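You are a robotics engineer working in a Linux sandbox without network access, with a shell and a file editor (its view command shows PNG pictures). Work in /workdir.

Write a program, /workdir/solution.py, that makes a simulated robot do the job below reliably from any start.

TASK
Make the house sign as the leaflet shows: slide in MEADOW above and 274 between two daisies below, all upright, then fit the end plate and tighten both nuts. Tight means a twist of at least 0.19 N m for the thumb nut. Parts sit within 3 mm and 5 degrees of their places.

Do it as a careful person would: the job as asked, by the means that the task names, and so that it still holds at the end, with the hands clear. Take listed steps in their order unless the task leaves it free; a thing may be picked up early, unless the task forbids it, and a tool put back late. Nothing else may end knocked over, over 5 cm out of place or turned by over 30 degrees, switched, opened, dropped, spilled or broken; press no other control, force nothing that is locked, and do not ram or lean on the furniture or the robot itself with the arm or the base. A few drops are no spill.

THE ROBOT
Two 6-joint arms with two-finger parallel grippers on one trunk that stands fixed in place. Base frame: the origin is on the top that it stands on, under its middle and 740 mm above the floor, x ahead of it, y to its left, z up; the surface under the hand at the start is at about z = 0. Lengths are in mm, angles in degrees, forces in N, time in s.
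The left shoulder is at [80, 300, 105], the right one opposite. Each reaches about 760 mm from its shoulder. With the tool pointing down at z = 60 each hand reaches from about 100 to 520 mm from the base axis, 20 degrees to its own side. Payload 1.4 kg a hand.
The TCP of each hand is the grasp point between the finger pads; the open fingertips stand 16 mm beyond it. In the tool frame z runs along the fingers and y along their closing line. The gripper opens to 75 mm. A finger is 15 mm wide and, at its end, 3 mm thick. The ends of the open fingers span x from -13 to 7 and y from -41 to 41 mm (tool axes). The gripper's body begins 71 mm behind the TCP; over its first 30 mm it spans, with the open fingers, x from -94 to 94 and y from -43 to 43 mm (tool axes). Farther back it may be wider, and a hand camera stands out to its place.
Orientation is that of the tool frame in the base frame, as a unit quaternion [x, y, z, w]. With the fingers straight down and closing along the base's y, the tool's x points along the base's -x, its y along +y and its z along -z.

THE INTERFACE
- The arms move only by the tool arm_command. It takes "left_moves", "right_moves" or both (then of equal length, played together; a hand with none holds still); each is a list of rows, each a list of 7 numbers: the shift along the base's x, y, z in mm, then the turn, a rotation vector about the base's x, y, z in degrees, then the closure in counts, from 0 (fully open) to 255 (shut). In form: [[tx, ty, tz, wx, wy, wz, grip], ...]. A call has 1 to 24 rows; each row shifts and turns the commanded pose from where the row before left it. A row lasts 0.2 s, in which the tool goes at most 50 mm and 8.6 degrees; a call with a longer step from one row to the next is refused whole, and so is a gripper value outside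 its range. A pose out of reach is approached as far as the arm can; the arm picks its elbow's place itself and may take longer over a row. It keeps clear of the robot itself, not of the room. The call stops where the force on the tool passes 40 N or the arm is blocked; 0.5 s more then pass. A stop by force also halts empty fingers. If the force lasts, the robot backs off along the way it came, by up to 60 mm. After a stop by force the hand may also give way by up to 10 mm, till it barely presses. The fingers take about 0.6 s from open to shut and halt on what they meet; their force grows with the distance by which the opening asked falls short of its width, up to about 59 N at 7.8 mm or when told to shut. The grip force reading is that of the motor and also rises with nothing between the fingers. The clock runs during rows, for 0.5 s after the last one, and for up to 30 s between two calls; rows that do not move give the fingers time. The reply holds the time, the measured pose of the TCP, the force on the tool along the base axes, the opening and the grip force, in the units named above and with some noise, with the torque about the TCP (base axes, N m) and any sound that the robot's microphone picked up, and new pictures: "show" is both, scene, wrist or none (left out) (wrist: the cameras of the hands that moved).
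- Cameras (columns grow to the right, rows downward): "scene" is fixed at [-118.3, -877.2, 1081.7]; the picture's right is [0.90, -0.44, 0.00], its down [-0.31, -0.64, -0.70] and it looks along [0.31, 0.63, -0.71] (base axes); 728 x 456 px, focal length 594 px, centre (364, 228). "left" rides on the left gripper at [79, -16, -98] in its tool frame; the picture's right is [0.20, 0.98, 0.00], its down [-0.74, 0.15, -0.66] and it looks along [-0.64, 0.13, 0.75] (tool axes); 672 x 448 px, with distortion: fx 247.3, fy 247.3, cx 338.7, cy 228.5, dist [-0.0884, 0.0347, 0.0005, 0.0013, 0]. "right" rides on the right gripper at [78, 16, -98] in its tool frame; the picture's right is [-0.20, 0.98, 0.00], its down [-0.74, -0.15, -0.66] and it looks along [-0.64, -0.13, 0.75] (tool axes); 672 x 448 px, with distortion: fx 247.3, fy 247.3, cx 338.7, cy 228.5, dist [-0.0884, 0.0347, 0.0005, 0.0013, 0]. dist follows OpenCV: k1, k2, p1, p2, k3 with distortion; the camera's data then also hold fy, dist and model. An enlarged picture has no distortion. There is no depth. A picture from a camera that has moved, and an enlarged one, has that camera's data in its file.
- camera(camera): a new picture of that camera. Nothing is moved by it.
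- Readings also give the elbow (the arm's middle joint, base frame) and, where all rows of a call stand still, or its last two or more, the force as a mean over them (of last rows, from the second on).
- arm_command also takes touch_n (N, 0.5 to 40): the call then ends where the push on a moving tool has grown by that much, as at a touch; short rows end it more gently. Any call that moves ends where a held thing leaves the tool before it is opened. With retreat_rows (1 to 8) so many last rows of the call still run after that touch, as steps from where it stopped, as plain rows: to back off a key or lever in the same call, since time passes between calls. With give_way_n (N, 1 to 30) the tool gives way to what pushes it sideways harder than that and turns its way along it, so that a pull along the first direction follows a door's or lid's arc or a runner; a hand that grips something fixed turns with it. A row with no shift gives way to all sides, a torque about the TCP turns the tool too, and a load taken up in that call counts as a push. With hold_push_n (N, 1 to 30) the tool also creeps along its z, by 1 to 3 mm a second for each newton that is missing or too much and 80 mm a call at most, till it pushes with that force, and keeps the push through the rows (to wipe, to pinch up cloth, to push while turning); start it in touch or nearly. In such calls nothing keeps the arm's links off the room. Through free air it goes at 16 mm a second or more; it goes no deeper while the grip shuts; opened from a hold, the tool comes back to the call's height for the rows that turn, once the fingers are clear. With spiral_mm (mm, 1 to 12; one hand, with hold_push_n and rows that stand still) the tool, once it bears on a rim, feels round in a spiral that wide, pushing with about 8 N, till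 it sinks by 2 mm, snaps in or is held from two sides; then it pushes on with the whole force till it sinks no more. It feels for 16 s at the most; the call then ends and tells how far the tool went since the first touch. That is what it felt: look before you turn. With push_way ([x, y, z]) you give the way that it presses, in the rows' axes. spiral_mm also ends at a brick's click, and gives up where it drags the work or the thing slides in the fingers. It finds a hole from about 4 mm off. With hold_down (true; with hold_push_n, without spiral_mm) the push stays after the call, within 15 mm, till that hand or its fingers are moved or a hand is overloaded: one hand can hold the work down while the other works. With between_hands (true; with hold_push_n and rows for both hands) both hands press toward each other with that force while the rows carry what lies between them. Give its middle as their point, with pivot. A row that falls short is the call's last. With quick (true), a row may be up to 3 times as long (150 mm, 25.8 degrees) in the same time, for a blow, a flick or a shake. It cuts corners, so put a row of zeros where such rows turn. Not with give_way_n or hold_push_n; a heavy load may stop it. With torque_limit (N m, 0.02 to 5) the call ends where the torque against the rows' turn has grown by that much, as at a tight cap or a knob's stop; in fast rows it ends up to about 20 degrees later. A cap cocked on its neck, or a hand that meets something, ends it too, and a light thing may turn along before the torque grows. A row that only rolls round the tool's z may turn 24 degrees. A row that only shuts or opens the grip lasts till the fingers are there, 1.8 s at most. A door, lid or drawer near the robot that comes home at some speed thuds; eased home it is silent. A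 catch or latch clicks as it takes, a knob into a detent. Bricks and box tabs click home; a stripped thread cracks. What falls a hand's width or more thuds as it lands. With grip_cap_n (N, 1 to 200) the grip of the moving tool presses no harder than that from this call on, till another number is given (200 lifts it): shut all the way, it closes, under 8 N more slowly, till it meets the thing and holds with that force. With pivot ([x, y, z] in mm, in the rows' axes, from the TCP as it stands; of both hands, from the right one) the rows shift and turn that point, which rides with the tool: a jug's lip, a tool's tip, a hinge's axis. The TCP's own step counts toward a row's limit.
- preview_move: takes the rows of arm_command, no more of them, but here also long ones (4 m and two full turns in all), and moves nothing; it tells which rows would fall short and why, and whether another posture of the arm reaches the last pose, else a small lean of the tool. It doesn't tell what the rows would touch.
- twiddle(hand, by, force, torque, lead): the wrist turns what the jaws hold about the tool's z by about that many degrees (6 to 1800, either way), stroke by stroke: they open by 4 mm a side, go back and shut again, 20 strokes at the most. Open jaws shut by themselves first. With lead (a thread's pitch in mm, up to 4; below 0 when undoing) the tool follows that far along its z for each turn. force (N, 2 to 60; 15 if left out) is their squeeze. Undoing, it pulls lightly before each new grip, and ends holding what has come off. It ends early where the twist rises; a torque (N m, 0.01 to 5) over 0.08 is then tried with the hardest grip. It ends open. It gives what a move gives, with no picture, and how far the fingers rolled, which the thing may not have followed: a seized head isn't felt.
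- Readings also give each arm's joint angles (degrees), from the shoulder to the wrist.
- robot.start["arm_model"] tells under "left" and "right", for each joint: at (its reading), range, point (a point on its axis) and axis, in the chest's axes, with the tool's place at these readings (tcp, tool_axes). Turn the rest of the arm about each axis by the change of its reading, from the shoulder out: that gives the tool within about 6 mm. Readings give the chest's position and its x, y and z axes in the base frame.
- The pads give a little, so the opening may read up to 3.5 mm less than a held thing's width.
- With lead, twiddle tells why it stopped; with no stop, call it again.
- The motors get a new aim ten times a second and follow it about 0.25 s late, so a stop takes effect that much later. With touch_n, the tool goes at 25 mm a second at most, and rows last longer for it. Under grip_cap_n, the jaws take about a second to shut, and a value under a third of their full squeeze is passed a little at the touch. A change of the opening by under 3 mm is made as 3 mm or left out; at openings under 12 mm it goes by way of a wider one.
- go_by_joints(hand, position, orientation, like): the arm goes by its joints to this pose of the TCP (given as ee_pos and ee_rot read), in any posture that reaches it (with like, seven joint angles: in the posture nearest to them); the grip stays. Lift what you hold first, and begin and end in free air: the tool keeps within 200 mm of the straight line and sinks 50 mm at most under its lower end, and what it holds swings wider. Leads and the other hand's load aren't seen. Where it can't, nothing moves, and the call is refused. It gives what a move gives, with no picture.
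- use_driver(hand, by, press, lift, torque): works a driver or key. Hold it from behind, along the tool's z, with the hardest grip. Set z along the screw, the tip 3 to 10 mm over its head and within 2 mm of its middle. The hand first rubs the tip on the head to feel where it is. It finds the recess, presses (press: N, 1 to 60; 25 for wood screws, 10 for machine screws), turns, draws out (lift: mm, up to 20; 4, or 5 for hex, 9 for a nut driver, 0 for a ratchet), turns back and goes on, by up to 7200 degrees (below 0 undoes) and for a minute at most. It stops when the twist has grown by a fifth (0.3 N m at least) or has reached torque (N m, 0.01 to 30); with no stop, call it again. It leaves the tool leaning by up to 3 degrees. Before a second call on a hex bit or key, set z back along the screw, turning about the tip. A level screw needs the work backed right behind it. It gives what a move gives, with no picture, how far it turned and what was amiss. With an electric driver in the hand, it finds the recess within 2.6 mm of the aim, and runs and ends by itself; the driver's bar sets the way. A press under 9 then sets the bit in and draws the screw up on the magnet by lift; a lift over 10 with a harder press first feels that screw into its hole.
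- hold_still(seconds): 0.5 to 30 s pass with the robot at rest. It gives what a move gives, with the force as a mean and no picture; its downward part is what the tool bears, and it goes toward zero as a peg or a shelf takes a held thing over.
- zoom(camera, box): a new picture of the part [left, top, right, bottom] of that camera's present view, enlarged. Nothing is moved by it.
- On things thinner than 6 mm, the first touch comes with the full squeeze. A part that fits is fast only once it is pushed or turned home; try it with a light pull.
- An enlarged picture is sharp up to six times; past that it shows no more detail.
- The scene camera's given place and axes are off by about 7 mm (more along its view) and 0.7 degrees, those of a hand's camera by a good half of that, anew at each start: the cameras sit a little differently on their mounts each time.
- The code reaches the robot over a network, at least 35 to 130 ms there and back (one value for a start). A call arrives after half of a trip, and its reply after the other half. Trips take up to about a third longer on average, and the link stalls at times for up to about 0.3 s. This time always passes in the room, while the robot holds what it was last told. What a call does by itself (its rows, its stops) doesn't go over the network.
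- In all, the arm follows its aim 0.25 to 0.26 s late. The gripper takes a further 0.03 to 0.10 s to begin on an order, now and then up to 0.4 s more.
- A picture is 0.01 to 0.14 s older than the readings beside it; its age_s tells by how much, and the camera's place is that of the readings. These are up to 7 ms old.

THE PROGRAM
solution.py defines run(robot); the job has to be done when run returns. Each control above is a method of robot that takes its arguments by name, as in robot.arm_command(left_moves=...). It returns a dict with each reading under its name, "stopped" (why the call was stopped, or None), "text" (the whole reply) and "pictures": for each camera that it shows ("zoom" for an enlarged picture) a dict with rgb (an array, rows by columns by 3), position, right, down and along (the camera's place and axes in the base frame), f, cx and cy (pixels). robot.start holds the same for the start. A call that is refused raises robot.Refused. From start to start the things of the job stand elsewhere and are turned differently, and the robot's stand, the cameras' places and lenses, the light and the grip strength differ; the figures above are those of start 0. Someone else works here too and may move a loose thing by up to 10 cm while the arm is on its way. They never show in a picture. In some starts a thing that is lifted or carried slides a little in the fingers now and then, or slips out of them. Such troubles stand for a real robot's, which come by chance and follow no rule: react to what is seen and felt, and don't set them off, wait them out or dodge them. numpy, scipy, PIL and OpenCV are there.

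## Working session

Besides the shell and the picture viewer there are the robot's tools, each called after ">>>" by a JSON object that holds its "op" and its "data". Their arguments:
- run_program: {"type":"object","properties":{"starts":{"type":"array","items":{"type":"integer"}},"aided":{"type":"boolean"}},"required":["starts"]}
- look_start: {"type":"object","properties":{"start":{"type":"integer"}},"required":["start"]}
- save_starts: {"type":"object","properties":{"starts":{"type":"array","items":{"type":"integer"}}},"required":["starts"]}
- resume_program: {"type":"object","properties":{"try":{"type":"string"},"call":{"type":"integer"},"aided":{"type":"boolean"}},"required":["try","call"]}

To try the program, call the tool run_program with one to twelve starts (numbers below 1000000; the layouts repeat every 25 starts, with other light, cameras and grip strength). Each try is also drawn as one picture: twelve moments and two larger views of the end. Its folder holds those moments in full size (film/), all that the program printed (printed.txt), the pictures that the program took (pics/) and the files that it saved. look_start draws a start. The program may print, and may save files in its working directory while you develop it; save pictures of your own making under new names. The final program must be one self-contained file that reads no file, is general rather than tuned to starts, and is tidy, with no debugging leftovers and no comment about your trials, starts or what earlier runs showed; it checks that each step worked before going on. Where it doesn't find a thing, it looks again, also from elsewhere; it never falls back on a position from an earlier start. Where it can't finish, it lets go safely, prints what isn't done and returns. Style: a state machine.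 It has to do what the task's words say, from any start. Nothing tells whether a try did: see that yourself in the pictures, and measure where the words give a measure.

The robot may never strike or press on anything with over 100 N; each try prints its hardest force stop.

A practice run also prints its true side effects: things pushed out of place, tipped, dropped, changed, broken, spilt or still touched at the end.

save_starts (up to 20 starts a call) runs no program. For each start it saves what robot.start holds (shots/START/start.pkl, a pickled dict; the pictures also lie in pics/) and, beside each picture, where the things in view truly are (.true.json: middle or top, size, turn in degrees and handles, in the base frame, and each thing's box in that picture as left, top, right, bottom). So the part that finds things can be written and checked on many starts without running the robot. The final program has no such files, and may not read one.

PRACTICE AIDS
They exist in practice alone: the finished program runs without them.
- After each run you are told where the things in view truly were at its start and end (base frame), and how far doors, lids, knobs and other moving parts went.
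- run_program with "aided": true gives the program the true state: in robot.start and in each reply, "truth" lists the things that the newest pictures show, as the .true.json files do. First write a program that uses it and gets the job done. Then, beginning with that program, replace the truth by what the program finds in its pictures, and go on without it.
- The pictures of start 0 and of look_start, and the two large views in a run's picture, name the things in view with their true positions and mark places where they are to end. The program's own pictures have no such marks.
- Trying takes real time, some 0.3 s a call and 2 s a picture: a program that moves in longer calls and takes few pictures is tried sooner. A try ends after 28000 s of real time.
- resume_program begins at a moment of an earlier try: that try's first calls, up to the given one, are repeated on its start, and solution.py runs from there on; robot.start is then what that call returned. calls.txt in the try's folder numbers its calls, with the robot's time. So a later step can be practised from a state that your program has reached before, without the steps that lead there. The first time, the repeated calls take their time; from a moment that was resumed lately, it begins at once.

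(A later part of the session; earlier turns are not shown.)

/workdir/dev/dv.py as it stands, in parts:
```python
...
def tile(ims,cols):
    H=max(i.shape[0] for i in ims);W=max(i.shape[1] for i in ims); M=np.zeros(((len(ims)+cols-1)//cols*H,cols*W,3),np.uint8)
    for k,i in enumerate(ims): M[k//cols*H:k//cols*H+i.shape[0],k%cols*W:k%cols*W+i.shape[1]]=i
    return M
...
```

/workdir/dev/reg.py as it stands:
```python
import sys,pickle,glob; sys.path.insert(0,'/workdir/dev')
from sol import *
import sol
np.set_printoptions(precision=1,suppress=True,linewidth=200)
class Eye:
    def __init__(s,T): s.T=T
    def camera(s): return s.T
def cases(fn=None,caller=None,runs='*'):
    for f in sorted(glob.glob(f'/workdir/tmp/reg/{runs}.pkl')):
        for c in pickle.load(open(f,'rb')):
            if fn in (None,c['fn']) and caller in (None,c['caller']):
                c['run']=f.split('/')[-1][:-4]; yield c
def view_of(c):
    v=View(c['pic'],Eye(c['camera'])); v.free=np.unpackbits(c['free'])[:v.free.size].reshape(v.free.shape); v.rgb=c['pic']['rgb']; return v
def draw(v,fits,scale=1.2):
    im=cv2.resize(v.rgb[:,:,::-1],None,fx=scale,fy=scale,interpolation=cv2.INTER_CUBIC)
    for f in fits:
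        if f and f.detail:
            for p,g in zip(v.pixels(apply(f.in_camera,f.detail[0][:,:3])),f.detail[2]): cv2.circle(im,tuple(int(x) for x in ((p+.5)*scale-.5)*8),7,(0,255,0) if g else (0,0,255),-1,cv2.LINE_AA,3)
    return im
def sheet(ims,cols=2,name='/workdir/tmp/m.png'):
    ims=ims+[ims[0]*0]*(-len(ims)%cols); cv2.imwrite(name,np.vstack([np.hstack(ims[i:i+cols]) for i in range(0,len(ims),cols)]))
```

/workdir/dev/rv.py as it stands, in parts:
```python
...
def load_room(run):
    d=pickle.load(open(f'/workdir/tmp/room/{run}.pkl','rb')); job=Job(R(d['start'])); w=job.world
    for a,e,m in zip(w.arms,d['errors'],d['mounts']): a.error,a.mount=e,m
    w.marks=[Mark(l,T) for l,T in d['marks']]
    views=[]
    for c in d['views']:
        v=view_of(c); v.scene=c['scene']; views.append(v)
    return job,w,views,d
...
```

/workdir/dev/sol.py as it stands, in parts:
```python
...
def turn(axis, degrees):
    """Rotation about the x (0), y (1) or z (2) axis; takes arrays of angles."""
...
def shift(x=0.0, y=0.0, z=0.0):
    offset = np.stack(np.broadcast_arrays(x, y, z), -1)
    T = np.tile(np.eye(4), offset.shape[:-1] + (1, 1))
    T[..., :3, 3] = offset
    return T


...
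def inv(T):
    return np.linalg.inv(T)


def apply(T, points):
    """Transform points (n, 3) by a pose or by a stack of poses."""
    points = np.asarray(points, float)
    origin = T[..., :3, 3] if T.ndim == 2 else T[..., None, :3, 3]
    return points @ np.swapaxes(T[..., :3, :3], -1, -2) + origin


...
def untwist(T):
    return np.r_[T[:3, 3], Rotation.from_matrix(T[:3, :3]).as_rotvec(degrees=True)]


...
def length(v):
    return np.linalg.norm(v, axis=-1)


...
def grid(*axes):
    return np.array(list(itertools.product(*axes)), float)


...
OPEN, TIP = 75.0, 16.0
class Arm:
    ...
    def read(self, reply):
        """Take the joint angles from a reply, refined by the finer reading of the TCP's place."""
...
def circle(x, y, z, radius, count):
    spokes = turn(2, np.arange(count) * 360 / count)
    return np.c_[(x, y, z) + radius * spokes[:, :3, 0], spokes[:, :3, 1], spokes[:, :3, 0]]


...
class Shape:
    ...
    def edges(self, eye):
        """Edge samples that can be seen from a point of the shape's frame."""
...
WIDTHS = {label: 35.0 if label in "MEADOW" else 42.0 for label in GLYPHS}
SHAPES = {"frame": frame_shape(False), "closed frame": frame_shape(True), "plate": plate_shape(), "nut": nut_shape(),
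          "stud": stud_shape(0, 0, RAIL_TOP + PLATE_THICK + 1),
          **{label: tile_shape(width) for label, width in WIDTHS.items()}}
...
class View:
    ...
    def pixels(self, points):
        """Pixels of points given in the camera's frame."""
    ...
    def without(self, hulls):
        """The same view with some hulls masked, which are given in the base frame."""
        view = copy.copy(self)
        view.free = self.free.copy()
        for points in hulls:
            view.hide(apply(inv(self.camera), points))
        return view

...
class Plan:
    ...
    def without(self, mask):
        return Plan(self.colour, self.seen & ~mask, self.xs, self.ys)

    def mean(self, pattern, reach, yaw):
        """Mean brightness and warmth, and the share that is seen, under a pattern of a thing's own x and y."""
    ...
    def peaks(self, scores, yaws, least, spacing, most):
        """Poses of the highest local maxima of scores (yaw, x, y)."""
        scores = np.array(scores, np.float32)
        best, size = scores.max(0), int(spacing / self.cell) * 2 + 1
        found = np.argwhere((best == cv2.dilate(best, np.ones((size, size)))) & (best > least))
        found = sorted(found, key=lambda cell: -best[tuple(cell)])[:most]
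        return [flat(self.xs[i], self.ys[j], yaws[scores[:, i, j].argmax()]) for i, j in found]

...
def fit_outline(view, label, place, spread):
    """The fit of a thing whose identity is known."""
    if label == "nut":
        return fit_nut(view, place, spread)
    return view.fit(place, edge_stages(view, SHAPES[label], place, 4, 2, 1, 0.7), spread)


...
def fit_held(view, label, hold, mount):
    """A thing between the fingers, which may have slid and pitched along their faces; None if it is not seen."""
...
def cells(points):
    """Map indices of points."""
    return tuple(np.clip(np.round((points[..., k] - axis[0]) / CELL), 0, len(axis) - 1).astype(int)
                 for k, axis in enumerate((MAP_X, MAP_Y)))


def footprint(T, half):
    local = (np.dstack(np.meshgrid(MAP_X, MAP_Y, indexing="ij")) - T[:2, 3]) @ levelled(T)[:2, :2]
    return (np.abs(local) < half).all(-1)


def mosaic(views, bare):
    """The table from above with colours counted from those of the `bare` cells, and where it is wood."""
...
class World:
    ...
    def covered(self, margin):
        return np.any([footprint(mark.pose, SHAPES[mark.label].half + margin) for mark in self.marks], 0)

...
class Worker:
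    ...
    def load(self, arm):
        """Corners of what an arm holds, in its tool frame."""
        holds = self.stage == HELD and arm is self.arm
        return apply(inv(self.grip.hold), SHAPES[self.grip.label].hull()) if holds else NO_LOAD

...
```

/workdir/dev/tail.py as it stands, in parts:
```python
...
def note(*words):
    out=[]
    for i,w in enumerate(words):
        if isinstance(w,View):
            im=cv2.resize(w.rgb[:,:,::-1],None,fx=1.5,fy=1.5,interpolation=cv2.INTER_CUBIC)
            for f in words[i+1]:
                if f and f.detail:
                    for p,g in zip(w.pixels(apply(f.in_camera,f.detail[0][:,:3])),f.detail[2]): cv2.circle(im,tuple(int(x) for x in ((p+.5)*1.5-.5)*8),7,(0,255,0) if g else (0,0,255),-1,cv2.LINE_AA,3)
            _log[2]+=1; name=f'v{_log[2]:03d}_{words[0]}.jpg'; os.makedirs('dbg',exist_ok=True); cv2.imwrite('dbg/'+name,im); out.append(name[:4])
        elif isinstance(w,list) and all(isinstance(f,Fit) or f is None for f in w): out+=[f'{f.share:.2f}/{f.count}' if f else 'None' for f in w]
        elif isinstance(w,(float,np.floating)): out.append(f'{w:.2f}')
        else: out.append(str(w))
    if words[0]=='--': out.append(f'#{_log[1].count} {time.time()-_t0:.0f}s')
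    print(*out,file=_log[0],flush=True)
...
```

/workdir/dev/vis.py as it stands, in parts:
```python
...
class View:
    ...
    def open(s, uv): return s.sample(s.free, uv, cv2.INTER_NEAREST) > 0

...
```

View /workdir/tmp/a.png

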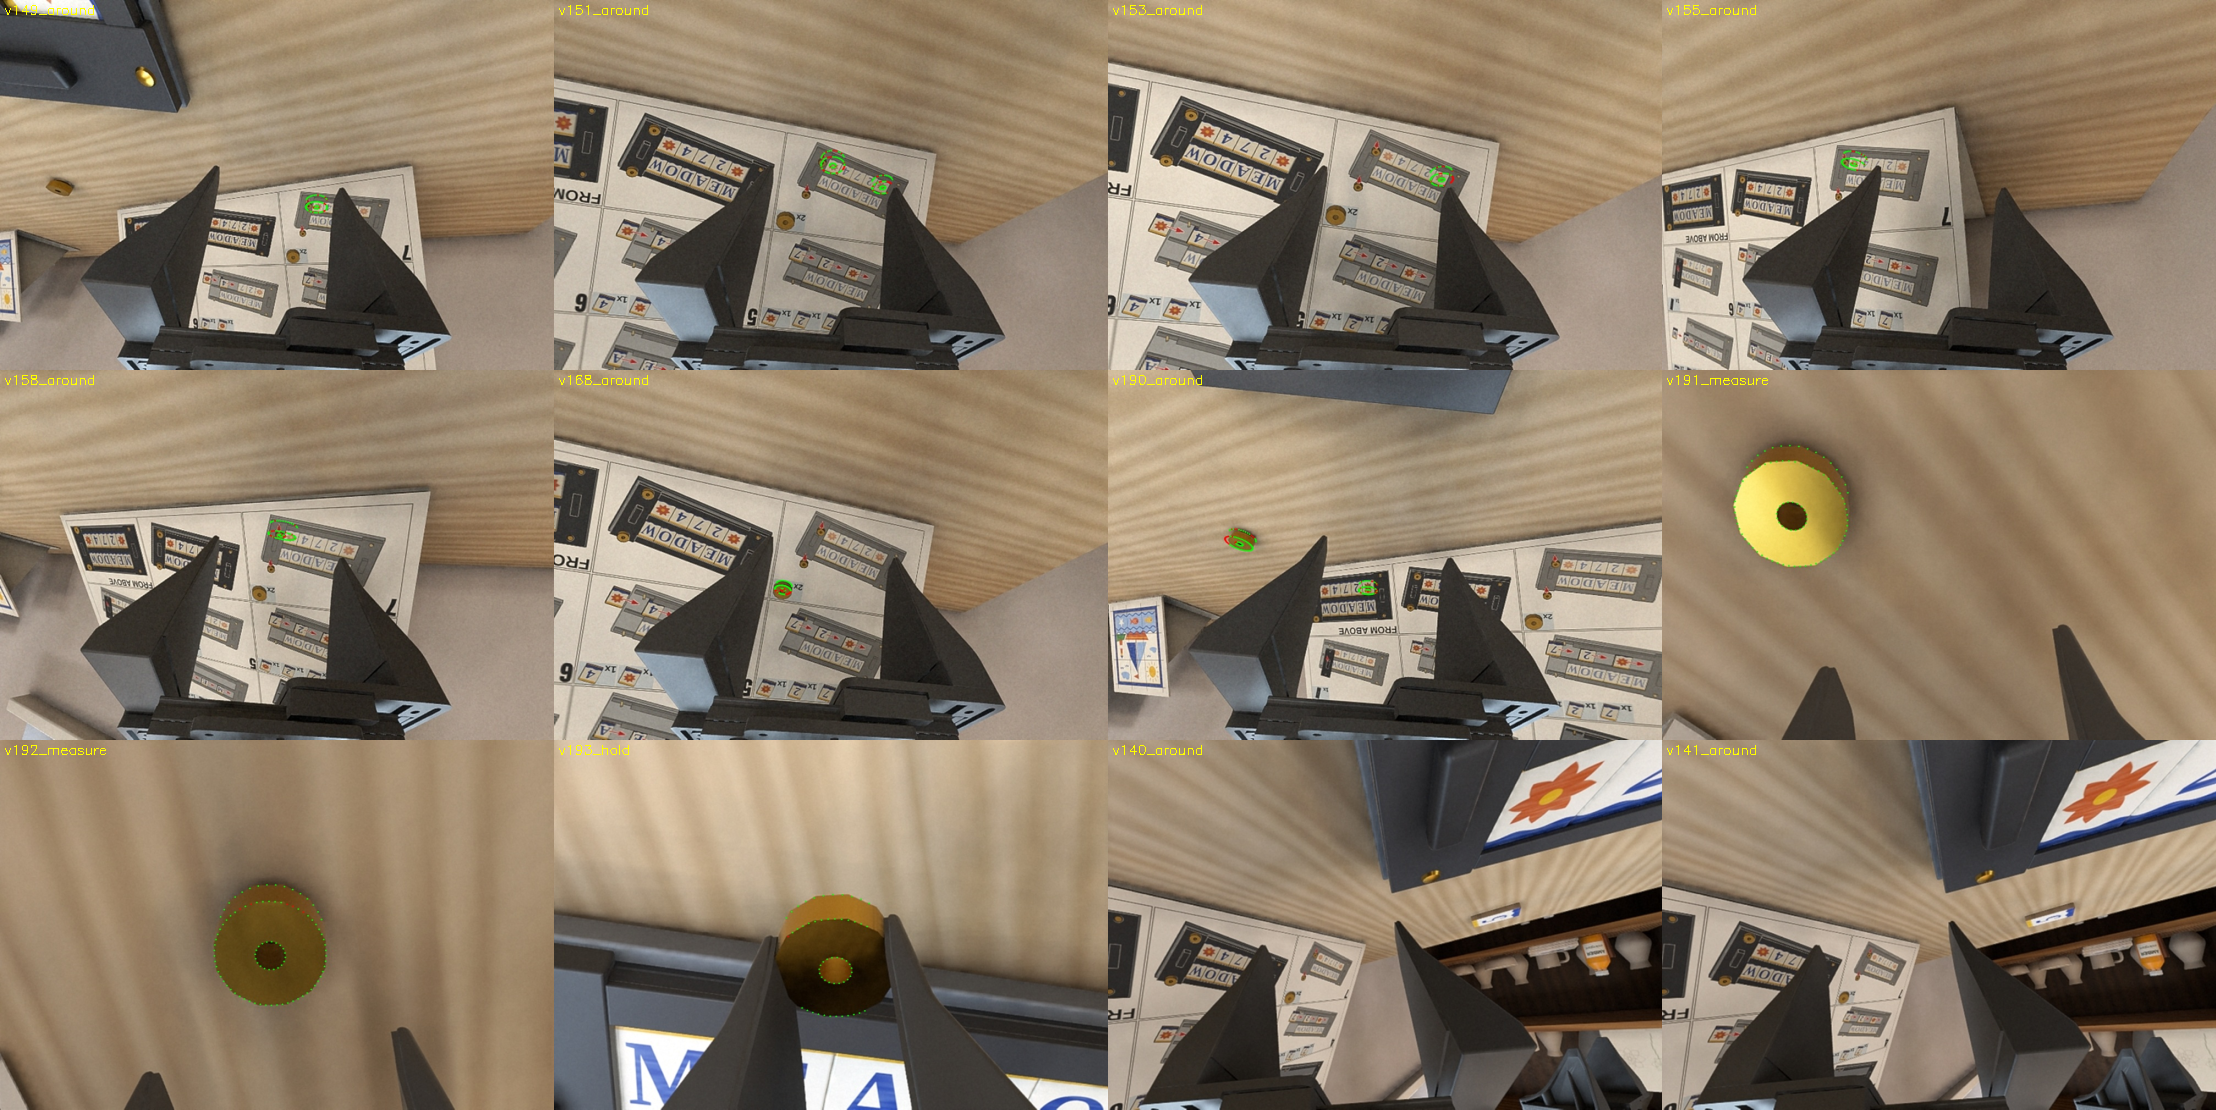

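```bash
cd /workdir/dev; cat off4.py | head -60; cat rv.py; ls ../tmp/room
```

```text
"""offline: whole plans; args: footing shift + layout numbers, or 'real' + room names"""
from off import *
import sol,rv
sol.note=lambda *a: out.append('<'+' '.join(x if isinstance(x,str) else f'{x:.0f}' for x in a[1:])+'>') if a[0]=='drag' else None
def clr(p,a,T,gap):
    o=[x for x in p.world.arms if x is not a][0]; q=a.solve(T)
    return -99 if np.isnan(q).any() else clearance(a,a.chain(q),o.chain(p.parks[o]),gap).min()
def wayrisk(p,a,T,gap,start):
    a.q=start
    try: path=p.way(a,a.solve(T),gap,NO_LOAD); return p.hazard(a,path,gap).max()-p.hazard(a,path[[0,-1]],gap).max()
    except Blocked: return 99
for n in sys.argv[2:] or range(25):
    out=[]; t=time.time()
    if sys.argv[1]=='real':
        job,w,views,d=rv.load_room(n); w.draw_map(views,()); p=job.planner; del views
        for a in w.arms: p.parks[a]=lookout(a,max([k for k in range(-10,51,10) if p.hazard(a,lookout(a,k),OPEN)<3.5] or [0])); out.append(f'{p.parks[a][0]:.0f}')
    else:
        job,w,p=make(int(n))
        for a in w.arms: a.error[24]=float(sys.argv[1])
    for k,st in enumerate(job.steps):
        if not w.all(st.label): continue
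        (g,e),m=min(((p.choose_grip(st,m),m) for m in w.all(st.label)),key=lambda x:x[0][1]); d=p.choose_drag(m); g=d[0] if d else g
        c=clr(p,g.arm,np.stack([m.pose@g.hold,hover(m.pose)@g.hold]),g.gap); r=wayrisk(p,g.arm,hover(m.pose)@g.hold,g.gap,p.parks[g.arm]) if c>-99 else 0
        if e>8 or c<11 or d or r>2: out.append(f'{st.label}:{e:.0f}(c{c:.0f} l{g.lean} w{r:.0f}'+(f' pull {d[1][:2]}->{p.choose_grip(st,Mark(m.label,shift(*d[1])@m.pose))[1]:.0f})' if d else ')'))
        w.retire(m)
        if k in(0,6):
            pl=[st.laid,*shift((PUSH_TO,st.laid[0,3]+WIDTHS[st.label]/2+7),st.laid[1,3],FLOOR)]; h=p.handler(st.label,*pl); c=clr(p,h.arm,w.frame.pose@np.array(pl)@h.hold,0)
            if c<15 or p.at_frame(h,np.array(pl)).max()>2: out.append(f'push{k} c{c:.0f} e{p.at_frame(h,np.array(pl)).max():.1f} {h.arm.name[0]} yaw{wrap(yaw_of(h.hold)-180):.0f} l{h.lean}')
    for st in job.steps[-2:]:
        h=p.handler('nut',st.final); A=p.arc(h.arm,w.frame.pose@shift(*st.laid[:2,3]))
        if len(A)<20 or h.lean or tilt_of(A[0])<179: out.append(f'arc {h.arm.name[0]}{len(A)*ARC_STEP:.0f}/l{180-tilt_of(A[0]) if len(A) else -1:.0f} look l{h.lean}')
    print(n,*out,f'{time.time()-t:.0f}s',flush=True)
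from reg import *
class R:
    Refused=Exception
    def __init__(s,start): s.start=start
def load_room(run):
    d=pickle.load(open(f'/workdir/tmp/room/{run}.pkl','rb')); job=Job(R(d['start'])); w=job.world
    for a,e,m in zip(w.arms,d['errors'],d['mounts']): a.error,a.mount=e,m
    w.marks=[Mark(l,T) for l,T in d['marks']]
    views=[]
    for c in d['views']:
        v=view_of(c); v.scene=c['scene']; views.append(v)
    return job,w,views,d
def picture(w,views,extra=None):
    tot=np.zeros((len(MAP_X),len(MAP_Y),3)); n=np.zeros(tot.shape[:2])
    for v in views:
        uv=v.pixels(P:=apply(inv(v.camera),np.dstack([*np.meshgrid(MAP_X,MAP_Y,indexing='ij'),0*n])))
        slant=np.hypot(MAP_X[:,None]-v.camera[0,3],MAP_Y-v.camera[1,3])/v.camera[2,3]
        k=v.shows(uv)*(P[...,2]>10)*(slant<2.4)*(1+slant**2)**-1.5; tot+=k[...,None]*v.sample(v.rgb,uv); n+=k
    im=(tot/np.maximum(n,1e-6)[...,None]).astype(np.uint8)[:,:,::-1]; S=1.75
    im=cv2.resize(im,None,fx=S,fy=S,interpolation=cv2.INTER_LINEAR)
    H=cv2.resize(w.room.boards.astype(np.float32),None,fx=S,fy=S)
    for lv,col in ((5,(0,255,0)),(60,(0,255,255)),(150,(0,128,255)),(260,(0,0,255))):
        cv2.drawContours(im,cv2.findContours(np.uint8(H>lv),cv2.RETR_LIST,cv2.CHAIN_APPROX_NONE)[0],-1,col,1)
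    px=lambda p:np.int32(np.c_[(p[:,1]-MAP_Y[0])/CELL+.5,(p[:,0]-MAP_X[0])/CELL+.5]*S)
    for m in w.marks: cv2.polylines(im,[px(apply(m.pose,np.array([(1,1,0),(1,-1,0),(-1,-1,0),(-1,1,0)])*(*SHAPES[m.label].half,0)))],True,(255,0,255),1)
    for p in extra or []: cv2.polylines(im,[px(p)],True,(255,255,0),1)
    return np.ascontiguousarray(im[::-1,::-1])
if __name__=='__main__':
    ims=[]
    for run in sys.argv[1:]:
        job,w,views,d=load_room(run); w.draw_map(views,())
        ims.append(picture(w,views,[apply(flat(433,-348,179),[(210,96,0),(-210,96,0),(-210,-96,0),(210,-96,0)])] if run.endswith('t12') else None)); cv2.putText(ims[-1],run,(5,20),0,.6,(255,255,255))
    sheet(ims,3)
022_start18.pkl
022_start2.pkl
024_start0.pkl
024_start12.pkl
024_start5.pkl
026_start101.pkl
026_start103.pkl
026_start104.pkl
026_start106.pkl
026_start107.pkl
026_start108.pkl
027_start1.pkl
027_start3.pkl
027_start4.pkl
027_start6.pkl
027_start7.pkl
029_start1.pkl
029_start11.pkl
029_start4.pkl
029_start6.pkl
029_start7.pkl
```

```bash
cd /workdir/dev; cat > g51.py <<'EOF'
from rv import *
import json
np.set_printoptions(precision=2,suppress=True,linewidth=160)
def truth(run):
    s=int(run.split('start')[1])%25
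    t=json.load(open(f'../shots/{s}/pics/000_scene.true.json'))['things']
    return [np.array(k['centre'][:2]) for k in t if 'nut' in k['name']]
for run in sys.argv[1:]:
    job,w,views,d=load_room(run); w.marks=[m for m in w.marks if m.label!='nut']
    tiles=[m for m in w.marks if m.label in WIDTHS]
    near, on = (np.any([footprint(tile.pose, reach) for tile in tiles], 0) for reach in (70, 40))
    plan,wood=mosaic(views,near&~on); plan=plan.without(w.covered(3)); T=truth(run)
    _, warm, share = plan.mean(lambda x, y: np.hypot(x, y) < 10.5, 11, 0)
    around = [plan.mean(lambda x, y: np.hypot(x - 22, y) < 5.5, 27, yaw)[1] for yaw in range(0, 360, 60)]
    sc=(warm - np.sort(around, 0)[-2]) * (share > 0.7)
    pl=plan.peaks([sc],[0],0.05,14,200)
    print(run,T,[(k,round(float(sc[cells(p[:2,3])]),2)) for k,p in enumerate(pl) if min(length(p[:2,3]-t) for t in T)<25],len(pl),'14th',sc[cells(pl[min(13,len(pl)-1)][:2,3])])
EOF
python g51.py $(ls ../tmp/room | sed 's/.pkl//')
```

```text
022_start18 [array([484., 224.]), array([ 398., -114.])] [(0, 0.55), (1, 0.49)] 134 14th 0.31185323
022_start2 [array([429., 299.]), array([497., -47.])] [(2, 0.46), (5, 0.39)] 103 14th 0.2775655
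024_start0 [array([399., 227.]), array([ 348., -146.])] [(5, 0.41), (11, 0.33)] 106 14th 0.31695893
024_start12 [array([ 543., -172.]), array([ 263., -190.])] [(0, 0.42), (1, 0.41)] 48 14th 0.09420813
024_start5 [array([462., 404.]), array([465.,   0.])] [(4, 0.43), (12, 0.32)] 140 14th 0.31289157
026_start101 [array([329., 489.]), array([451., 157.])] [(1, 0.52), (3, 0.49)] 123 14th 0.26096496
026_start103 [array([467., 314.]), array([517.,  61.])] [(1, 0.47), (2, 0.46)] 115 14th 0.30228335
026_start104 [array([445., 480.]), array([494., 158.])] [(1, 0.47), (2, 0.44)] 126 14th 0.2677285
026_start106 [array([440., 145.]), array([ 457., -131.])] [(1, 0.45), (14, 0.34)] 101 14th 0.34051132
026_start107 [array([472., 109.]), array([ 472., -173.])] [(1, 0.47), (3, 0.42)] 142 14th 0.2705628
026_start108 [array([444., 381.]), array([438.,  67.])] [(8, 0.25), (18, 0.2)] 97 14th 0.21854046
027_start1 [array([329., 489.]), array([451., 157.])] [(1, 0.56), (2, 0.49)] 128 14th 0.27933905
027_start3 [array([467., 314.]), array([517.,  61.])] [(1, 0.51), (2, 0.46), (106, 0.06)] 127 14th 0.25706026
027_start4 [array([445., 480.]), array([494., 158.])] [(3, 0.47), (5, 0.42)] 104 14th 0.24617517
027_start6 [array([440., 145.]), array([ 457., -131.])] [(1, 0.46), (2, 0.39)] 83 14th 0.2001271
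027_start7 [array([472., 109.]), array([ 472., -173.])] [(10, 0.39), (14, 0.24)] 121 14th 0.2673317
029_start1 [array([329., 489.]), array([451., 157.])] [(1, 0.56), (2, 0.49)] 134 14th 0.29317224
029_start11 [array([503., 482.]), array([460., 142.])] [(3, 0.4), (4, 0.38)] 135 14th 0.2426382
029_start4 [array([445., 480.]), array([494., 158.])] [(3, 0.48), (5, 0.45)] 108 14th 0.24363959
029_start6 [array([440., 145.]), array([ 457., -131.])] [(1, 0.48), (3, 0.38)] 79 14th 0.20156854
029_start7 [array([472., 109.]), array([ 472., -173.])] [(10, 0.38), (16, 0.23)] 126 14th 0.25981563
```

```bash
cd /workdir/dev; cat > g52.py <<'EOF'
import glob,re,numpy as np
np.set_printoptions(precision=1,suppress=True,linewidth=160)
def vec(l): return np.array(re.findall(r'\[([^\]]*)\]',l)[0].replace(',',' ').split(),float)
rows=[]
for f in sorted(glob.glob('../runs/02[2-9]*/log.txt')+glob.glob('../runs/03*/log.txt')):
    L=open(f).read().split('\n')
    for i,l in enumerate(L):
        if l.startswith('-- lay_tile') and len(L)>i+12 and L[i+4].startswith('-- check_tile') and 'None' not in L[i+6] and L[i+6].startswith('inspect'):
            h,lo,ins=vec(L[i+1]),vec(L[i+3]),vec(L[i+6])
            j=i+7; nxt=L[j].split()[1]; k=next((k for k in range(j+1,min(j+25,len(L))) if L[k].startswith('--') and 'check_tile' not in L[k]),None)
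            rows.append((f.split('/')[2],l.split()[2],L[i+1].split()[1:3],h,lo,abs(ins[1])-33.2,ins,nxt,k and L[k].split()[1]))
print(len(rows))
for r in rows:
    if abs(r[3][1:3]).max()>1.5 or abs(r[5])>1.0 or abs(r[6][3])>1.7 or r[8]!='advance': print(r[0],r[1],*r[2],r[3][:4],'low',r[4][1:],'ins',r[6][1:],r[7],r[8])
A=np.array([np.r_[r[3][:4],r[5],r[6][2:]] for r in rows]); print(np.median(A,0).round(2).tolist(),A.std(0).round(2).tolist())
EOF
python g52.py; cat dump.py; cat reg.py; ls ../tmp/reg
```

```text
158
022_start0 M v002 0.85/68 [ 0.5 -3.1 -4.7 10.2] low [2.6 4.8] ins [33.9 13.2 -0.1  0.3 -0.4] slide_tile recover
022_start0 A v021 1.00/76 [ 0.3 -1.   0.   0.9] low [0.4 1.7] ins [31.7 15.   0.2 -0.1 -0.3] slide_tile advance
022_start0 O v037 1.00/76 [ 0.5 -0.8  0.6  0.8] low [1.6 2. ] ins [31.8 15.   0.2 -0.1  0. ] slide_tile recover
022_start0 W v046 0.89/66 [ 0.3 -5.6 -2.2  6.4] low [3.8 3.2] ins [33.5 13.9  1.1  0.1  0.3] slide_tile advance
022_start0 2 v060 0.99/92 [ 0.5 -0.5  0.1  0.5] low [-1.   0.5] ins [-31.9  14.7  -0.8  -0.4   0.4] slide_tile advance
022_start0 7 v340 1.00/94 [ 0.5  0.1 -2.4 -0.1] low [0.3 0.3] ins [-32.7  14.5  -0.9  -0.3   0.2] slide_tile advance
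022_start0 4 v347 0.82/82 [ 0.7  5.4 -2.7 -7.7] low [-2.2  5.9] ins [-32.8  14.6  -0.8  -0.5  -0.2] slide_tile advance
022_start18 A v020 0.92/76 [ 0.6  0.2 -2.6  0.1] low [-0.6  4.6] ins [33.1 14.6 -0.6 -0.1  0.1] slide_tile advance
022_start18 daisy v051 0.95/92 [-0.7  0.2 -2.2  0.6] low [-0.2  0.6] ins [-33.5  13.3  -1.1  -0.3  -0. ] slide_tile advance
022_start18 7 v067 0.99/89 [ 0.3  3.5 -0.6 -0.4] low [-0.8  1.9] ins [-33.6  13.8  -0.8   0.    0.2] slide_tile advance
022_start2 D v025 0.91/60 [ 0.3  7.3 -1.3 -1.1] low [0.3 2.1] ins [33.2 13.7  0.9  0.3  0.2] slide_tile advance
022_start5 M v002 0.90/69 [-0.5  1.8 -1.2 -3.5] low [0.1 0.4] ins [33.2 13.2  0.5  0.2  0.2] slide_tile advance
024_start0 D v033 0.89/65 [ 0.2 -6.3 -2.8  6.3] low [2.7 3.9] ins [32.6 13.8  1.   0.1 -0.1] slide_tile advance
024_start0 W v047 0.89/65 [ 0.2 -6.6 -2.8  6.3] low [4.5 1.3] ins [33.3 13.8  1.1  0.3  0.6] slide_tile advance
024_start0 4 v348 0.79/69 [ 0.6 -3.1 -1.8  2.8] low [2.2 2.1] ins [-31.9  14.7  -0.7  -0.5   0.6] slide_tile advance
024_start0 daisy v357 1.00/91 [ 0.5 -0.6  0.6  0.4] low [0.1 1.5] ins [-32.   14.7  -0.7  -0.4   0.5] slide_tile advance
024_start12 E v016 0.85/66 [-0.5 -1.9 -0.8  0.3] low [-0.3  0.8] ins [32.7 13.7  0.8 -0.3  0.2] slide_tile advance
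024_start12 A v124 0.79/62 [-0.5  2.7  1.3 -3.8] low [-0.2  3.2] ins [32.5 13.7  0.8 -0.2 -0. ] slide_tile advance
024_start12 D v133 0.82/62 [-0.4  1.8  1.4 -3.9] low [0.1 3.5] ins [32.7 13.7  0.8 -0.3 -0.2] slide_tile advance
024_start12 O v149 0.81/63 [-0.5  2.6  1.2 -4.5] low [0.2 3.3] ins [32.8 13.8  0.5 -0.2  0.3] slide_tile advance
024_start12 W v158 0.79/62 [-0.4  2.6  1.3 -4.1] low [0.1 3.6] ins [32.3 13.7  0.8 -0.3  0.1] slide_tile advance
024_start12 daisy v165 0.83/76 [ 0.2 -2.5 -1.8  0.1] low [-0.9  1.2] ins [-32.3  14.4  -0.9  -0.1  -0.2] slide_tile advance
024_start5 M v002 0.87/67 [-0.1  2.9 -2.1 -3. ] low [0.3 2.2] ins [32.6 13.7  0.5  0.2 -0.1] slide_tile advance
024_start5 E v012 0.96/69 [ 0.5  3.7 -1.2  1.6] low [0.2 1.4] ins [32.2 13.4 -0.4 -0.2 -0.1] slide_tile advance
024_start5 O v035 0.99/73 [ 0.7  0.6 -0.8  0.8] low [-1.   1.7] ins [32.  15.3 -0.8 -0.3  0.2] slide_tile advance
024_start5 W v042 0.95/70 [ 0.8 -1.2  0.1  0.6] low [-0.7  1.3] ins [34.  13.2 -2.4  0.8  0.5] slide_tile advance
024_start5 daisy v049 0.97/87 [-0.1  1.6 -0.8  0.8] low [1. 0.] ins [-33.2  12.8  -1.1  -0.3   0.2] slide_tile advance
024_start5 2 v058 0.96/87 [ 0.6 -0.  -0.7  0.9] low [-0.1  0.9] ins [-32.   13.3  -2.3   0.7   0.5] slide_tile advance
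024_start5 daisy v083 0.82/60 [-0.4  6.4 -0.3 -3.1] low [-1.7  5.1] ins [-35.1  15.7   0.   -0.5  -0.2] slide_tile advance
027_start1 E v010 1.00/80 [ 0.5 -2.3  0.3  0.7] low [-0.2  0.5] ins [32.8 13.6  0.7 -0.4 -0.2] slide_tile advance
027_start1 A v019 1.00/82 [ 0.5 -2.5 -1.9  0.8] low [0.3 0.1] ins [33.3 13.3 -0.8  0.1 -0.2] slide_tile advance
027_start1 O v046 0.89/74 [ 0.5  0.5 -2.5  3.1] low [-0.5 -0.4] ins [33.7 12.9 -0.6  0.1  0.1] slide_tile advance
027_start3 A v022 1.00/78 [-0.4 -1.  -0.7 -0.7] low [-1. -0.] ins [32.1 12.5 -1.1  0.5 -0.6] slide_tile advance
027_start3 O v038 0.99/80 [-0.5 -0.2 -3.4  1. ] low [-1.  -0.1] ins [32.9 12.6 -0.9  0.5 -0.3] slide_tile advance
027_start3 daisy v086 0.99/92 [-0.5 -0.4  0.2 -0.3] low [-0.3 -0. ] ins [-31.9  14.   -3.9   1.   -0.4] take_again choose
027_start4 D v029 0.99/79 [ 0.4 -1.  -2.1  0.7] low [-0.4  0.5] ins [33.7 13.   0.9 -0.3  0. ] slide_tile advance
027_start4 daisy v054 1.00/91 [ 0.4  0.5 -0.9  0.6] low [0.2 0.2] ins [-33.4  14.    3.5  -3.   -0.2] take_again choose
027_start4 daisy v060 0.99/92 [ 0.4  1.6 -1.5 -2. ] low [-0.4  0.5] ins [-32.9  12.3  -1.7   0.7   0.3] slide_tile advance
027_start4 4 v085 0.99/91 [ 0.4 -0.3 -1.6 -1.1] low [ 0.2 -0.4] ins [-32.6  12.1  -1.7   0.7   0.2] slide_tile advance
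027_start4 daisy v095 1.00/92 [ 0.4 -0.5 -0.9  1.2] low [-0.   0.6] ins [-34.   13.5   3.6  -2.4  -0.6] take_again choose
027_start4 daisy v100 1.00/93 [ 0.4 -0.5 -0.3  4.6] low [0.2 1.2] ins [-32.9  13.5   3.7  -2.9  -0.4] take_again choose
027_start4 daisy v105 1.00/93 [ 0.4 -1.3 -1.1  2.3] low [ 0.2 -0.2] ins [-32.8  12.4   1.2  -0.5  -0.2] take_again choose
027_start4 daisy v110 0.99/94 [ 0.8  0.6 -2.3 -5.2] low [0.1 0.9] ins [-32.7  11.8  -1.5   0.6   0.7] slide_tile advance
027_start6 M v002 1.00/82 [ 0.3  2.  -0.1 -0.4] low [0.9 1.1] ins [34.6 13.8  1.8 -0.1  0.2] slide_tile recover
027_start6 M v011 0.99/77 [-0.1  1.3 -0.8  0.6] low [-0.9 -0.2] ins [33.2 13.2  0.6 -0.1 -0. ] slide_tile recover
027_start6 M v018 1.00/75 [ 0.4  1.2 -0.8 -0.8] low [-0.8  3.3] ins [33.8 13.  -0.8  0.3 -0. ] take_again choose
027_start6 M v023 1.00/76 [ 0.5  0.3 -0.4 -0.2] low [-0.9  1.6] ins [32.5 13.7  4.3 -1.7 -0. ] take_again choose
027_start6 M v028 0.95/70 [ 0.2  4.8 -0.8  0.9] low [0.1 1.2] ins [27.1 14.9 -5.6  0.4 -0.5] take_again choose
027_start6 M v033 0.99/72 [0.3 1.4 0.5 0.5] low [-1.6  0.9] ins [32.4 13.7  4.2 -1.7 -0.2] take_again choose
027_start6 M v038 1.00/76 [ 0.4 -0.8 -0.4  0. ] low [-1.3  0.3] ins [33.7 13.  -0.8  0.3  0.2] slide_tile recover
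027_start7 M v002 1.00/80 [ 0.5 -1.6  0.1 -1. ] low [0.4 0.8] ins [32.9 12.5 -0.9 -0.3  0.1] slide_tile advance
027_start7 daisy v053 1.00/92 [ 0.4 -0.5 -1.1  1.1] low [-0.6  0.1] ins [-33.   13.5  -0.7  -0.2   0.1] slide_tile recover
027_start7 daisy v062 1.00/92 [ 0.4 -0.8  0.   1.3] low [-0.1  2.1] ins [-32.7  13.4   1.7  -1.    0. ] slide_tile recover
027_start7 daisy v071 0.99/92 [ 0.4 -0.3 -0.  -0.8] low [-1.2 -0.3] ins [-34.8  13.4  -0.5  -0.    0.3] slide_tile recover
027_start7 daisy v080 0.99/92 [ 0.4 -0.5  0.   0.4] low [-0.5  0.7] ins [-34.1  13.5  -0.8  -0.2   0.2] slide_tile recover
029_start1 M v002 1.00/80 [ 0.5 -1.4 -1.5 -0.4] low [-0.4  0.6] ins [33.3 11.4 -0.2  0.5  0.1] slide_tile recover
029_start1 E v011 1.00/80 [ 0.4 -2.1 -0.1  1. ] low [-0.5  0.3] ins [34.1 13.5  1.3 -1.2 -0.5] slide_tile advance
029_start1 D v027 1.00/78 [ 0.5  0.4 -0.1  0.9] low [ 0.4 -0.4] ins [34.4 13.   1.3 -1.   0.1] slide_tile advance
029_start1 O v034 1.00/80 [ 0.4 -2.  -0.   1.2] low [-0.4 -0.3] ins [33.6 12.2 -0.4  0.3 -0.3] slide_tile advance
029_start1 W v046 0.90/73 [ 0.6  1.2 -3.1  2.1] low [ 0.2 -0.6] ins [31.3 15.  -3.  -0.9  0.6] slide_tile slide_tile
029_start11 M v002 1.00/80 [ 0.3 -3.3 -0.7 -0.2] low [0.2 1.6] ins [33.1 12.8  0.2  0.1 -0. ] slide_tile advance
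029_start11 A v018 0.99/74 [ 0.4 -2.9  0.9  0.4] low [-0.4 -0.6] ins [34.2 13.4  0.   0.1  0. ] slide_tile advance
029_start4 M v002 1.00/81 [ 0.3  0.3 -2.2  0.7] low [0.6 0.9] ins [33.9 12.8  1.  -0.3 -0.4] slide_tile advance
029_start4 E v011 0.97/75 [ 0.2  2.4 -1.9  0.9] low [-0.2  0.9] ins [33.3 12.8  1.  -0.2 -0.1] slide_tile advance
029_start4 A v020 0.97/75 [ 0.3  1.8 -0.9  1.5] low [-0.6 -0. ] ins [33.1 13.   1.  -0.2 -0.4] slide_tile advance
029_start4 O v034 0.99/78 [ 0.3  0.5 -2.6  2.1] low [-1.9  0.4] ins [33.7 12.9  1.  -0.2 -0.5] slide_tile advance
029_start6 M v002 1.00/80 [ 0.3  0.9  0.4 -0.7] low [-2.   3.3] ins [37.  14.9  5.4 -0.1  0.3] take_again choose
029_start6 A v021 0.99/80 [ 0.3  0.7 -1.   1.2] low [0.7 2.2] ins [29.5 15.2 -3.5 -0.   0. ] take_again choose
029_start6 D v033 1.00/79 [ 0.3 -0.6  0.3 -0.5] low [-0.2  0. ] ins [35.  13.7 -0.5  0.3  0.4] slide_tile advance
029_start6 O v040 1.00/77 [ 0.4  2.5 -2.5  0.1] low [-0.5  0.2] ins [33.1 13.3  0.8 -0.3 -0.1] slide_tile advance
029_start6 W v047 1.00/79 [ 0.4 -0.7  0.4  0.1] low [0.2 0.3] ins [34.5 12.8  1.9  5.3 -0.3] take_again choose
029_start6 daisy v095 0.99/92 [ 0.4 -0.6  0.3  0.1] low [-0.6  0. ] ins [-31.8  13.2  -0.8   0.2   0.1] slide_tile advance
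029_start7 M v002 1.00/80 [ 0.3 -1.7 -0.1 -0.9] low [1.4 1.5] ins [32.4 12.6 -1.1 -0.   0.2] slide_tile advance
029_start7 A v020 1.00/81 [ 0.2 -1.1 -2.2 -2.6] low [-0.5 -1.2] ins [34.5 13.6 -2.8 -2.8  0.5] slide_tile advance
029_start7 O v036 1.00/79 [ 0.3  2.2 -1.2 -0.8] low [-1.7  1. ] ins [33.1 13.5  0.4 -0.2 -0.1] slide_tile advance
029_start7 7 v066 0.96/86 [ 0.4 -0.8  1.9 -1.3] low [0.6 2. ] ins [-32.3  12.7   1.3   4.5  -0.4] slide_tile advance
029_start7 daisy v084 1.00/92 [ 0.4  0.  -0.9  0.7] low [-0.7 -0. ] ins [-33.3  13.8   2.1  -0.9  -0.2] slide_tile advance
[0.4, 0.05, -0.3, 0.4, -0.1, 13.45, -0.5, -0.1, 0.0] [0.41, 1.76, 1.05, 1.93, 0.92, 0.8, 1.43, 1.01, 0.29]
"""replay a run with its own solution and dump the inputs of the close-range fits"""
import sys,os,pickle,json; sys.path.insert(0,'/workdir/dev')
import numpy as np, harness, types
run=sys.argv[1]; os.makedirs('/tmp/rp',exist_ok=True); os.chdir('/tmp/rp')
m=types.ModuleType('rp'); sys.modules['rp']=m; exec(open(f'/workdir/runs/{run}/solution.py').read(),m.__dict__)
m.DEV={}; m._save=lambda s:None; m.note=lambda *a:None; out=[]; R=harness.Replay(run)
def wrap(name):
    f=getattr(m,name)
    def g(view,*a,**k):
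        r=f(view,*a,**k); caller=sys._getframe(1).f_code.co_name
        if caller in ('measure_frame','set_nut','inspect','measure_hold','approach'):
            out.append(dict(fn=name,caller=caller,call=R.count,pic=dict(rgb=view.rgb,f=view.focal[0],cx=view.centre[0]+.5,cy=view.centre[1]+.5),free=np.packbits(view.free),camera=view.camera,args=a,kw=k,res=r and (r.in_camera,r.share,r.count)))
        return r
    setattr(m,name,g)
for n in ('fit_slab','fit_stud','fit_known','fit_held'): wrap(n)
try: m.run(R)
except SystemExit as e: print(e)
pickle.dump(out,open(f'/workdir/tmp/reg/{run}.pkl','wb')); print(run,len(out))
import sys,pickle,glob; sys.path.insert(0,'/workdir/dev')
from sol import *
import sol
np.set_printoptions(precision=1,suppress=True,linewidth=200)
class Eye:
    def __init__(s,T): s.T=T
    def camera(s): return s.T
def cases(fn=None,caller=None,runs='*'):
    for f in sorted(glob.glob(f'/workdir/tmp/reg/{runs}.pkl')):
        for c in pickle.load(open(f,'rb')):
            if fn in (None,c['fn']) and caller in (None,c['caller']):
                c['run']=f.split('/')[-1][:-4]; yield c
def view_of(c):
    v=View(c['pic'],Eye(c['camera'])); v.free=np.unpackbits(c['free'])[:v.free.size].reshape(v.free.shape); v.rgb=c['pic']['rgb']; return v
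def draw(v,fits,scale=1.2):
    im=cv2.resize(v.rgb[:,:,::-1],None,fx=scale,fy=scale,interpolation=cv2.INTER_CUBIC)
    for f in fits:
        if f and f.detail:
            for p,g in zip(v.pixels(apply(f.in_camera,f.detail[0][:,:3])),f.detail[2]): cv2.circle(im,tuple(int(x) for x in ((p+.5)*scale-.5)*8),7,(0,255,0) if g else (0,0,255),-1,cv2.LINE_AA,3)
    return im
def sheet(ims,cols=2,name='/workdir/tmp/m.png'):
    ims=ims+[ims[0]*0]*(-len(ims)%cols); cv2.imwrite(name,np.vstack([np.hstack(ims[i:i+cols]) for i in range(0,len(ims),cols)]))
022_start0.pkl
022_start18.pkl
022_start2.pkl
022_start5.pkl
024_start0.pkl
024_start12.pkl
024_start5.pkl
```

```bash
cd /workdir/dev; sed -n 8,24p ../runs/029_start1/log.txt | cut -c1-200; cp -r ../src ../tmp/src_v5; (python dump.py 029_start7; python dump.py 029_start4) & (python dump.py 029_start6; python dump.py 029_start1; python dump.py 027_start3); wait; cat h3.py | head -30
```

```text
at [ 1.2  0.5 -2.2  0.   0.   0.2]
-- grasp M #73 324s
lowered [-0.3 -0.3  5.3] 0.22 [-1.6, 1.0, 4.6]
lowered [ 0.5 -0.   6.5] 0.43 [-2.0, -0.4, 7.3]
gap 33.90 35.00
-- carry M #81 329s
to True [127.4  33.2  14.4] 0.00
-- lay_tile M #83 334s
hold v002 1.00/80 [ 0.5 -1.4 -1.5 -0.4 -0.1  0.1]
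frame v003 0.98/450 [-1.2  0.   2.  -0.6  0.2  0.5]
lowered [-0.  -0.4  0.6] 0.17 [-0.4, 0.7, 0.7]
-- check_tile M #91 342s
frame v004 0.97/378 [ 1.1  1.   1.5  0.1 -0.1 -0. ]
inspect v005 1.00/95 [125.7  33.3  11.4  -0.2   0.5   0.1] left 0
-- slide_tile M #94 345s
lowered [ 0.8 -0.5 -0.1] 0.19 [0.8, -1.3, -0.5]
push 129.13 [ 1.5  1.6 -0.3] [1.3, -0.7, 0.9]
The sign is assembled and both nuts are tight.
029_start6 126
The sign is assembled and both nuts are tight.
029_start7 145
Stopped, since the W tile is not seen in the frame. Not in place: the W tile, the daisy tile, the 2 tile, the 7 tile, the 4 tile, the daisy tile, the end plate, a thumb nut, a thumb nut
029_start1 71
The sign is assembled and both nuts are tight.
029_start4 115
The sign is assembled and both nuts are tight.
027_start3 124
from reg import *
import time
ims=[]
for c in cases('fit_held'):
    if c['args'][0] in WIDTHS:
        v=view_of(c); t=time.time(); f=fit_held(v,*c['args']); t=time.time()-t
        d=f and untwist(c['args'][1]@c['args'][2]@f.in_camera); like=getattr(f,'like',0)
        odd=not f or f.share<.85 or like<.7 or abs(d[3:]).max()>5
        if odd: ims.append(draw(v,[f],.6))
        print('*'*int(odd),c['run'],c['call'],c['args'][0],f'{like:.2f}',f and f'{f.share:.2f}',d,f'{t:.1f}s')
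sheet(ims[:20],4)
```

```bash
cd /workdir/dev; sed -n 24,40p ../runs/029_start1/log.txt | cut -c1-200; cat > h5.py <<'EOF'
from reg import *
import time
ims=[]
for c in cases('fit_held'):
    if c['args'][0]==sys.argv[1]:
        v=view_of(c); t=time.time(); f=fit_held(v,*c['args']); t=time.time()-t
        d=f and untwist(c['args'][1]@c['args'][2]@f.in_camera)
        ims.append(draw(v,[f],.7)); cv2.putText(ims[-1],f"{c['run']} {c['call']}",(5,20),0,.6,(0,255,255))
        print(c['run'],c['call'],f and f'{f.share:.2f}/{f.count}',d,f'{t:.1f}s', 'old',c['res'] and (round(c['res'][1],2),c['res'][2]))
sheet(ims[:20],4)
EOF
python h5.py plate
```

```text
push 129.13 [ 1.5  1.6 -0.3] [1.3, -0.7, 0.9]
push 115.08 [1.5 0.8 0.4] [1.8, -0.8, -0.4]
push 101.04 [ 1.1 -0.7  0.4] [0.1, -0.1, -0.2]
push 87.00 [1.5 0.2 1.6] [2.6, -0.8, -0.6]
-- check_tile M #104 352s
frame v006 1.00/448 [-1.5 -0.4  1.2 -0.3  0.   0.2]
inspect v007 None None left 0
SETBACK the M tile is not seen in the frame
-- recover M #107 355s
-- choose M #107 355s
-- check_tile M #107 355s
frame v008 0.98/433 [-0.4  0.6  0.2  0.  -0.1  0.1]
inspect v009 1.00/48 [75.1 33.2 14.1  0.  -0.1  0.2] left -15
-- advance M #110 359s
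-- choose E #110 359s
grip left 35.00 0 0.06 [148.6 548.    0. ]
-- approach E #110 360s
022_start0 708 0.98/126 [-0.5 -0.8 -1.1  0.2 -0.1 -0.1] 0.0s old (np.float64(0.98), np.int64(126))
022_start0 731 0.97/104 [-0.9  0.6 -5.4  2.9 -0.1  0.5] 0.0s old (np.float64(0.97), np.int64(104))
022_start0 750 0.87/96 [ -0.8   0.7 -10.2   2.3  -0.    0.3] 0.0s old (np.float64(0.87), np.int64(96))
022_start0 780 0.95/101 [-0.2  0.5 -1.3  0.6  0.   0. ] 0.0s old (np.float64(0.95), np.int64(101))
022_start0 802 0.85/116 [-1.   4.2 -8.7  1.4  0.4  0.3] 0.6s old (np.float64(0.85), np.int64(116))
022_start0 821 0.94/123 [-0.8  0.2 -1.6 -0.3  0.4  0.2] 0.0s old (np.float64(0.94), np.int64(123))
022_start0 842 0.94/100 [-0.8  0.6 -6.   1.6 -0.  -0.3] 0.0s old (np.float64(0.94), np.int64(100))
022_start0 864 0.93/99 [-0.6  0.7 -5.1  2.8  0.1  0.2] 0.0s old (np.float64(0.93), np.int64(99))
022_start0 887 0.97/104 [-0.5  1.1 -8.1  3.8 -0.   0.3] 0.0s old (np.float64(0.97), np.int64(104))
022_start0 908 0.90/94 [-0.7  4.6 -7.8  1.6  0.1  0.3] 0.1s old (np.float64(0.9), np.int64(94))
022_start0 927 0.96/126 [-0.5  5.  -8.   3.4 -0.2 -0.4] 0.0s old (np.float64(0.96), np.int64(126))
022_start18 514 0.98/128 [-0.4 -0.6 -1.6  0.4 -0.1 -0.1] 0.0s old (np.float64(0.98), np.int64(128))
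022_start18 540 0.97/102 [ 1.  -1.2 -8.3 -4.2  0.   0. ] 0.0s old (np.float64(0.97), np.int64(102))
022_start2 476 0.97/129 [-0.5  0.8  0.9  0.2  0.3 -0.1] 0.0s old (np.float64(0.97), np.int64(129))
024_start0 667 0.99/102 [-0.4 -0.8  0.3 -0.6  0.1  0.1] 0.0s old (np.float64(0.99), np.int64(102))
024_start5 529 0.91/96 [-0.7  0.3  0.3  0.5 -0.1  0.1] 0.0s old (np.float64(0.91), np.int64(96))
027_start3 580 0.94/96 [-0.4  0.1  0.6  0.2 -0.1 -0. ] 0.0s old (np.float64(0.94), np.int64(96))
029_start4 537 0.98/100 [-0.6 -0.6  1.1  0.  -0.1 -0.1] 0.0s old (np.float64(0.98), np.int64(100))
029_start6 570 0.90/117 [ 0.3  0.9 -0.3  0.3  0.3 -0.2] 0.0s old (np.float64(0.9), np.int64(117))
029_start7 537 0.81/93 [-0.5 -6.8 -2.4  0.  -0.  -0. ] 0.5s old (np.float64(0.81), np.int64(93))
029_start7 547 0.84/98 [ 0.  -0.6  0.5 -1.5  0.2  0.1] 0.5s old (np.float64(0.84), np.int64(98))
029_start7 561 0.88/101 [-0.1 -0.5  0.1 -0.4  0.1  0.1] 0.0s old (np.float64(0.88), np.int64(101))
029_start7 575 0.75/76 [-0.  -6.8  0.1 -0.4 -0.   0.1] 0.5s old (np.float64(0.75), np.int64(76))
029_start7 588 0.90/82 [ 0.  -6.5  0.1 -0.  -0.  -0. ] 0.1s old (np.float64(0.9), np.int64(82))
029_start7 602 0.93/84 [ 0.  -6.7 -0.3  0.4 -0.   0. ] 0.1s old (np.float64(0.93), np.int64(84))
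029_start7 616 0.92/82 [-0.   0.  -0.2  0.2  0.   0. ] 0.0s old (np.float64(0.92), np.int64(82))
029_start7 631 0.91/81 [ 0.   0.  -0.4  0.7  0.  -0. ] 0.0s old (np.float64(0.91), np.int64(81))
029_start7 645 0.90/79 [-0.   0.  -0.3  0.5  0.   0. ] 0.0s old (np.float64(0.9), np.int64(79))
029_start7 656 0.93/82 [ 0.  -0.  -0.3  0.5  0.   0. ] 0.0s old (np.float64(0.93), np.int64(82))
029_start7 671 0.93/81 [-0.  -0.  -0.2  0.2 -0.  -0. ] 0.0s old (np.float64(0.93), np.int64(81))
029_start7 688 0.95/123 [-0.4 -0.4 -0.3 -0.2 -0.4 -0.1] 0.0s old (np.float64(0.95), np.int64(123))
```

```bash
cd /workdir/dev; cat > h6.py <<'EOF'
from reg import *
c=next(c for c in cases('fit_held',runs='029_start7') if c['call']==537); v=view_of(c); label,hold,mount=c['args']
closing = np.abs(hold[:3, 1]) > 0.7; spread=np.r_[np.where(closing, 0.8, 5), np.where(closing, 6, 0.8)]
def slid(nudges):
    x, z, pitch = nudges.T
    return inv(mount) @ shift(x, 0, z + TIP - 4) @ turn(1, pitch) @ shift(z=4 - TIP) @ inv(hold)
ims=[]
for n in sorted(grid((0, -7, 7), (0, 6), (0, -12, 12)), key=length)[:8]:
    f=fit_outline(v,label,slid(n),spread); print(n,f'{f.share:.2f}/{f.count}',untwist(hold@mount@f.in_camera)); ims.append(draw(v,[f],1))
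im=ims[-1]=draw(v,[],1)
e=SHAPES['plate'].edges(inv(slid(np.zeros(3)))[:3,3])
for p in v.pixels(apply(slid(np.zeros(3)),e[:,:3])): cv2.circle(im,(int(p[0]),int(p[1])),1,(0,255,255),-1)
sheet([ims[-1],*ims[:3]],2)
EOF
python h6.py
```

```text
[0. 0. 0.] 0.78/102 [-0.5 -0.5 -2.5  0.  -0.2 -0. ]
[0. 6. 0.] 0.77/102 [-0.5 -0.5 -2.6 -0.  -0.3 -0. ]
[-7.  0.  0.] 0.44/54 [-0.3  6.6  0.5 -1.4 -0.   0.1]
[7. 0. 0.] 0.81/93 [-0.5 -6.8 -2.4  0.  -0.  -0. ]
[-7.  6.  0.] 0.60/74 [-0.5  7.4 -2.4  0.1 -0.1 -0. ]
[7. 6. 0.] 0.80/93 [-0.5 -5.8 -2.4  0.1 -0.1 -0. ]
[  0.   0. -12.] 0.64/81 [-0.3  0.3  0.3  6.6 -0.1 -0.4]
[ 0.  0. 12.] 0.51/71 [ -0.4  -3.1  -0.9 -11.5   0.    0.7]
```

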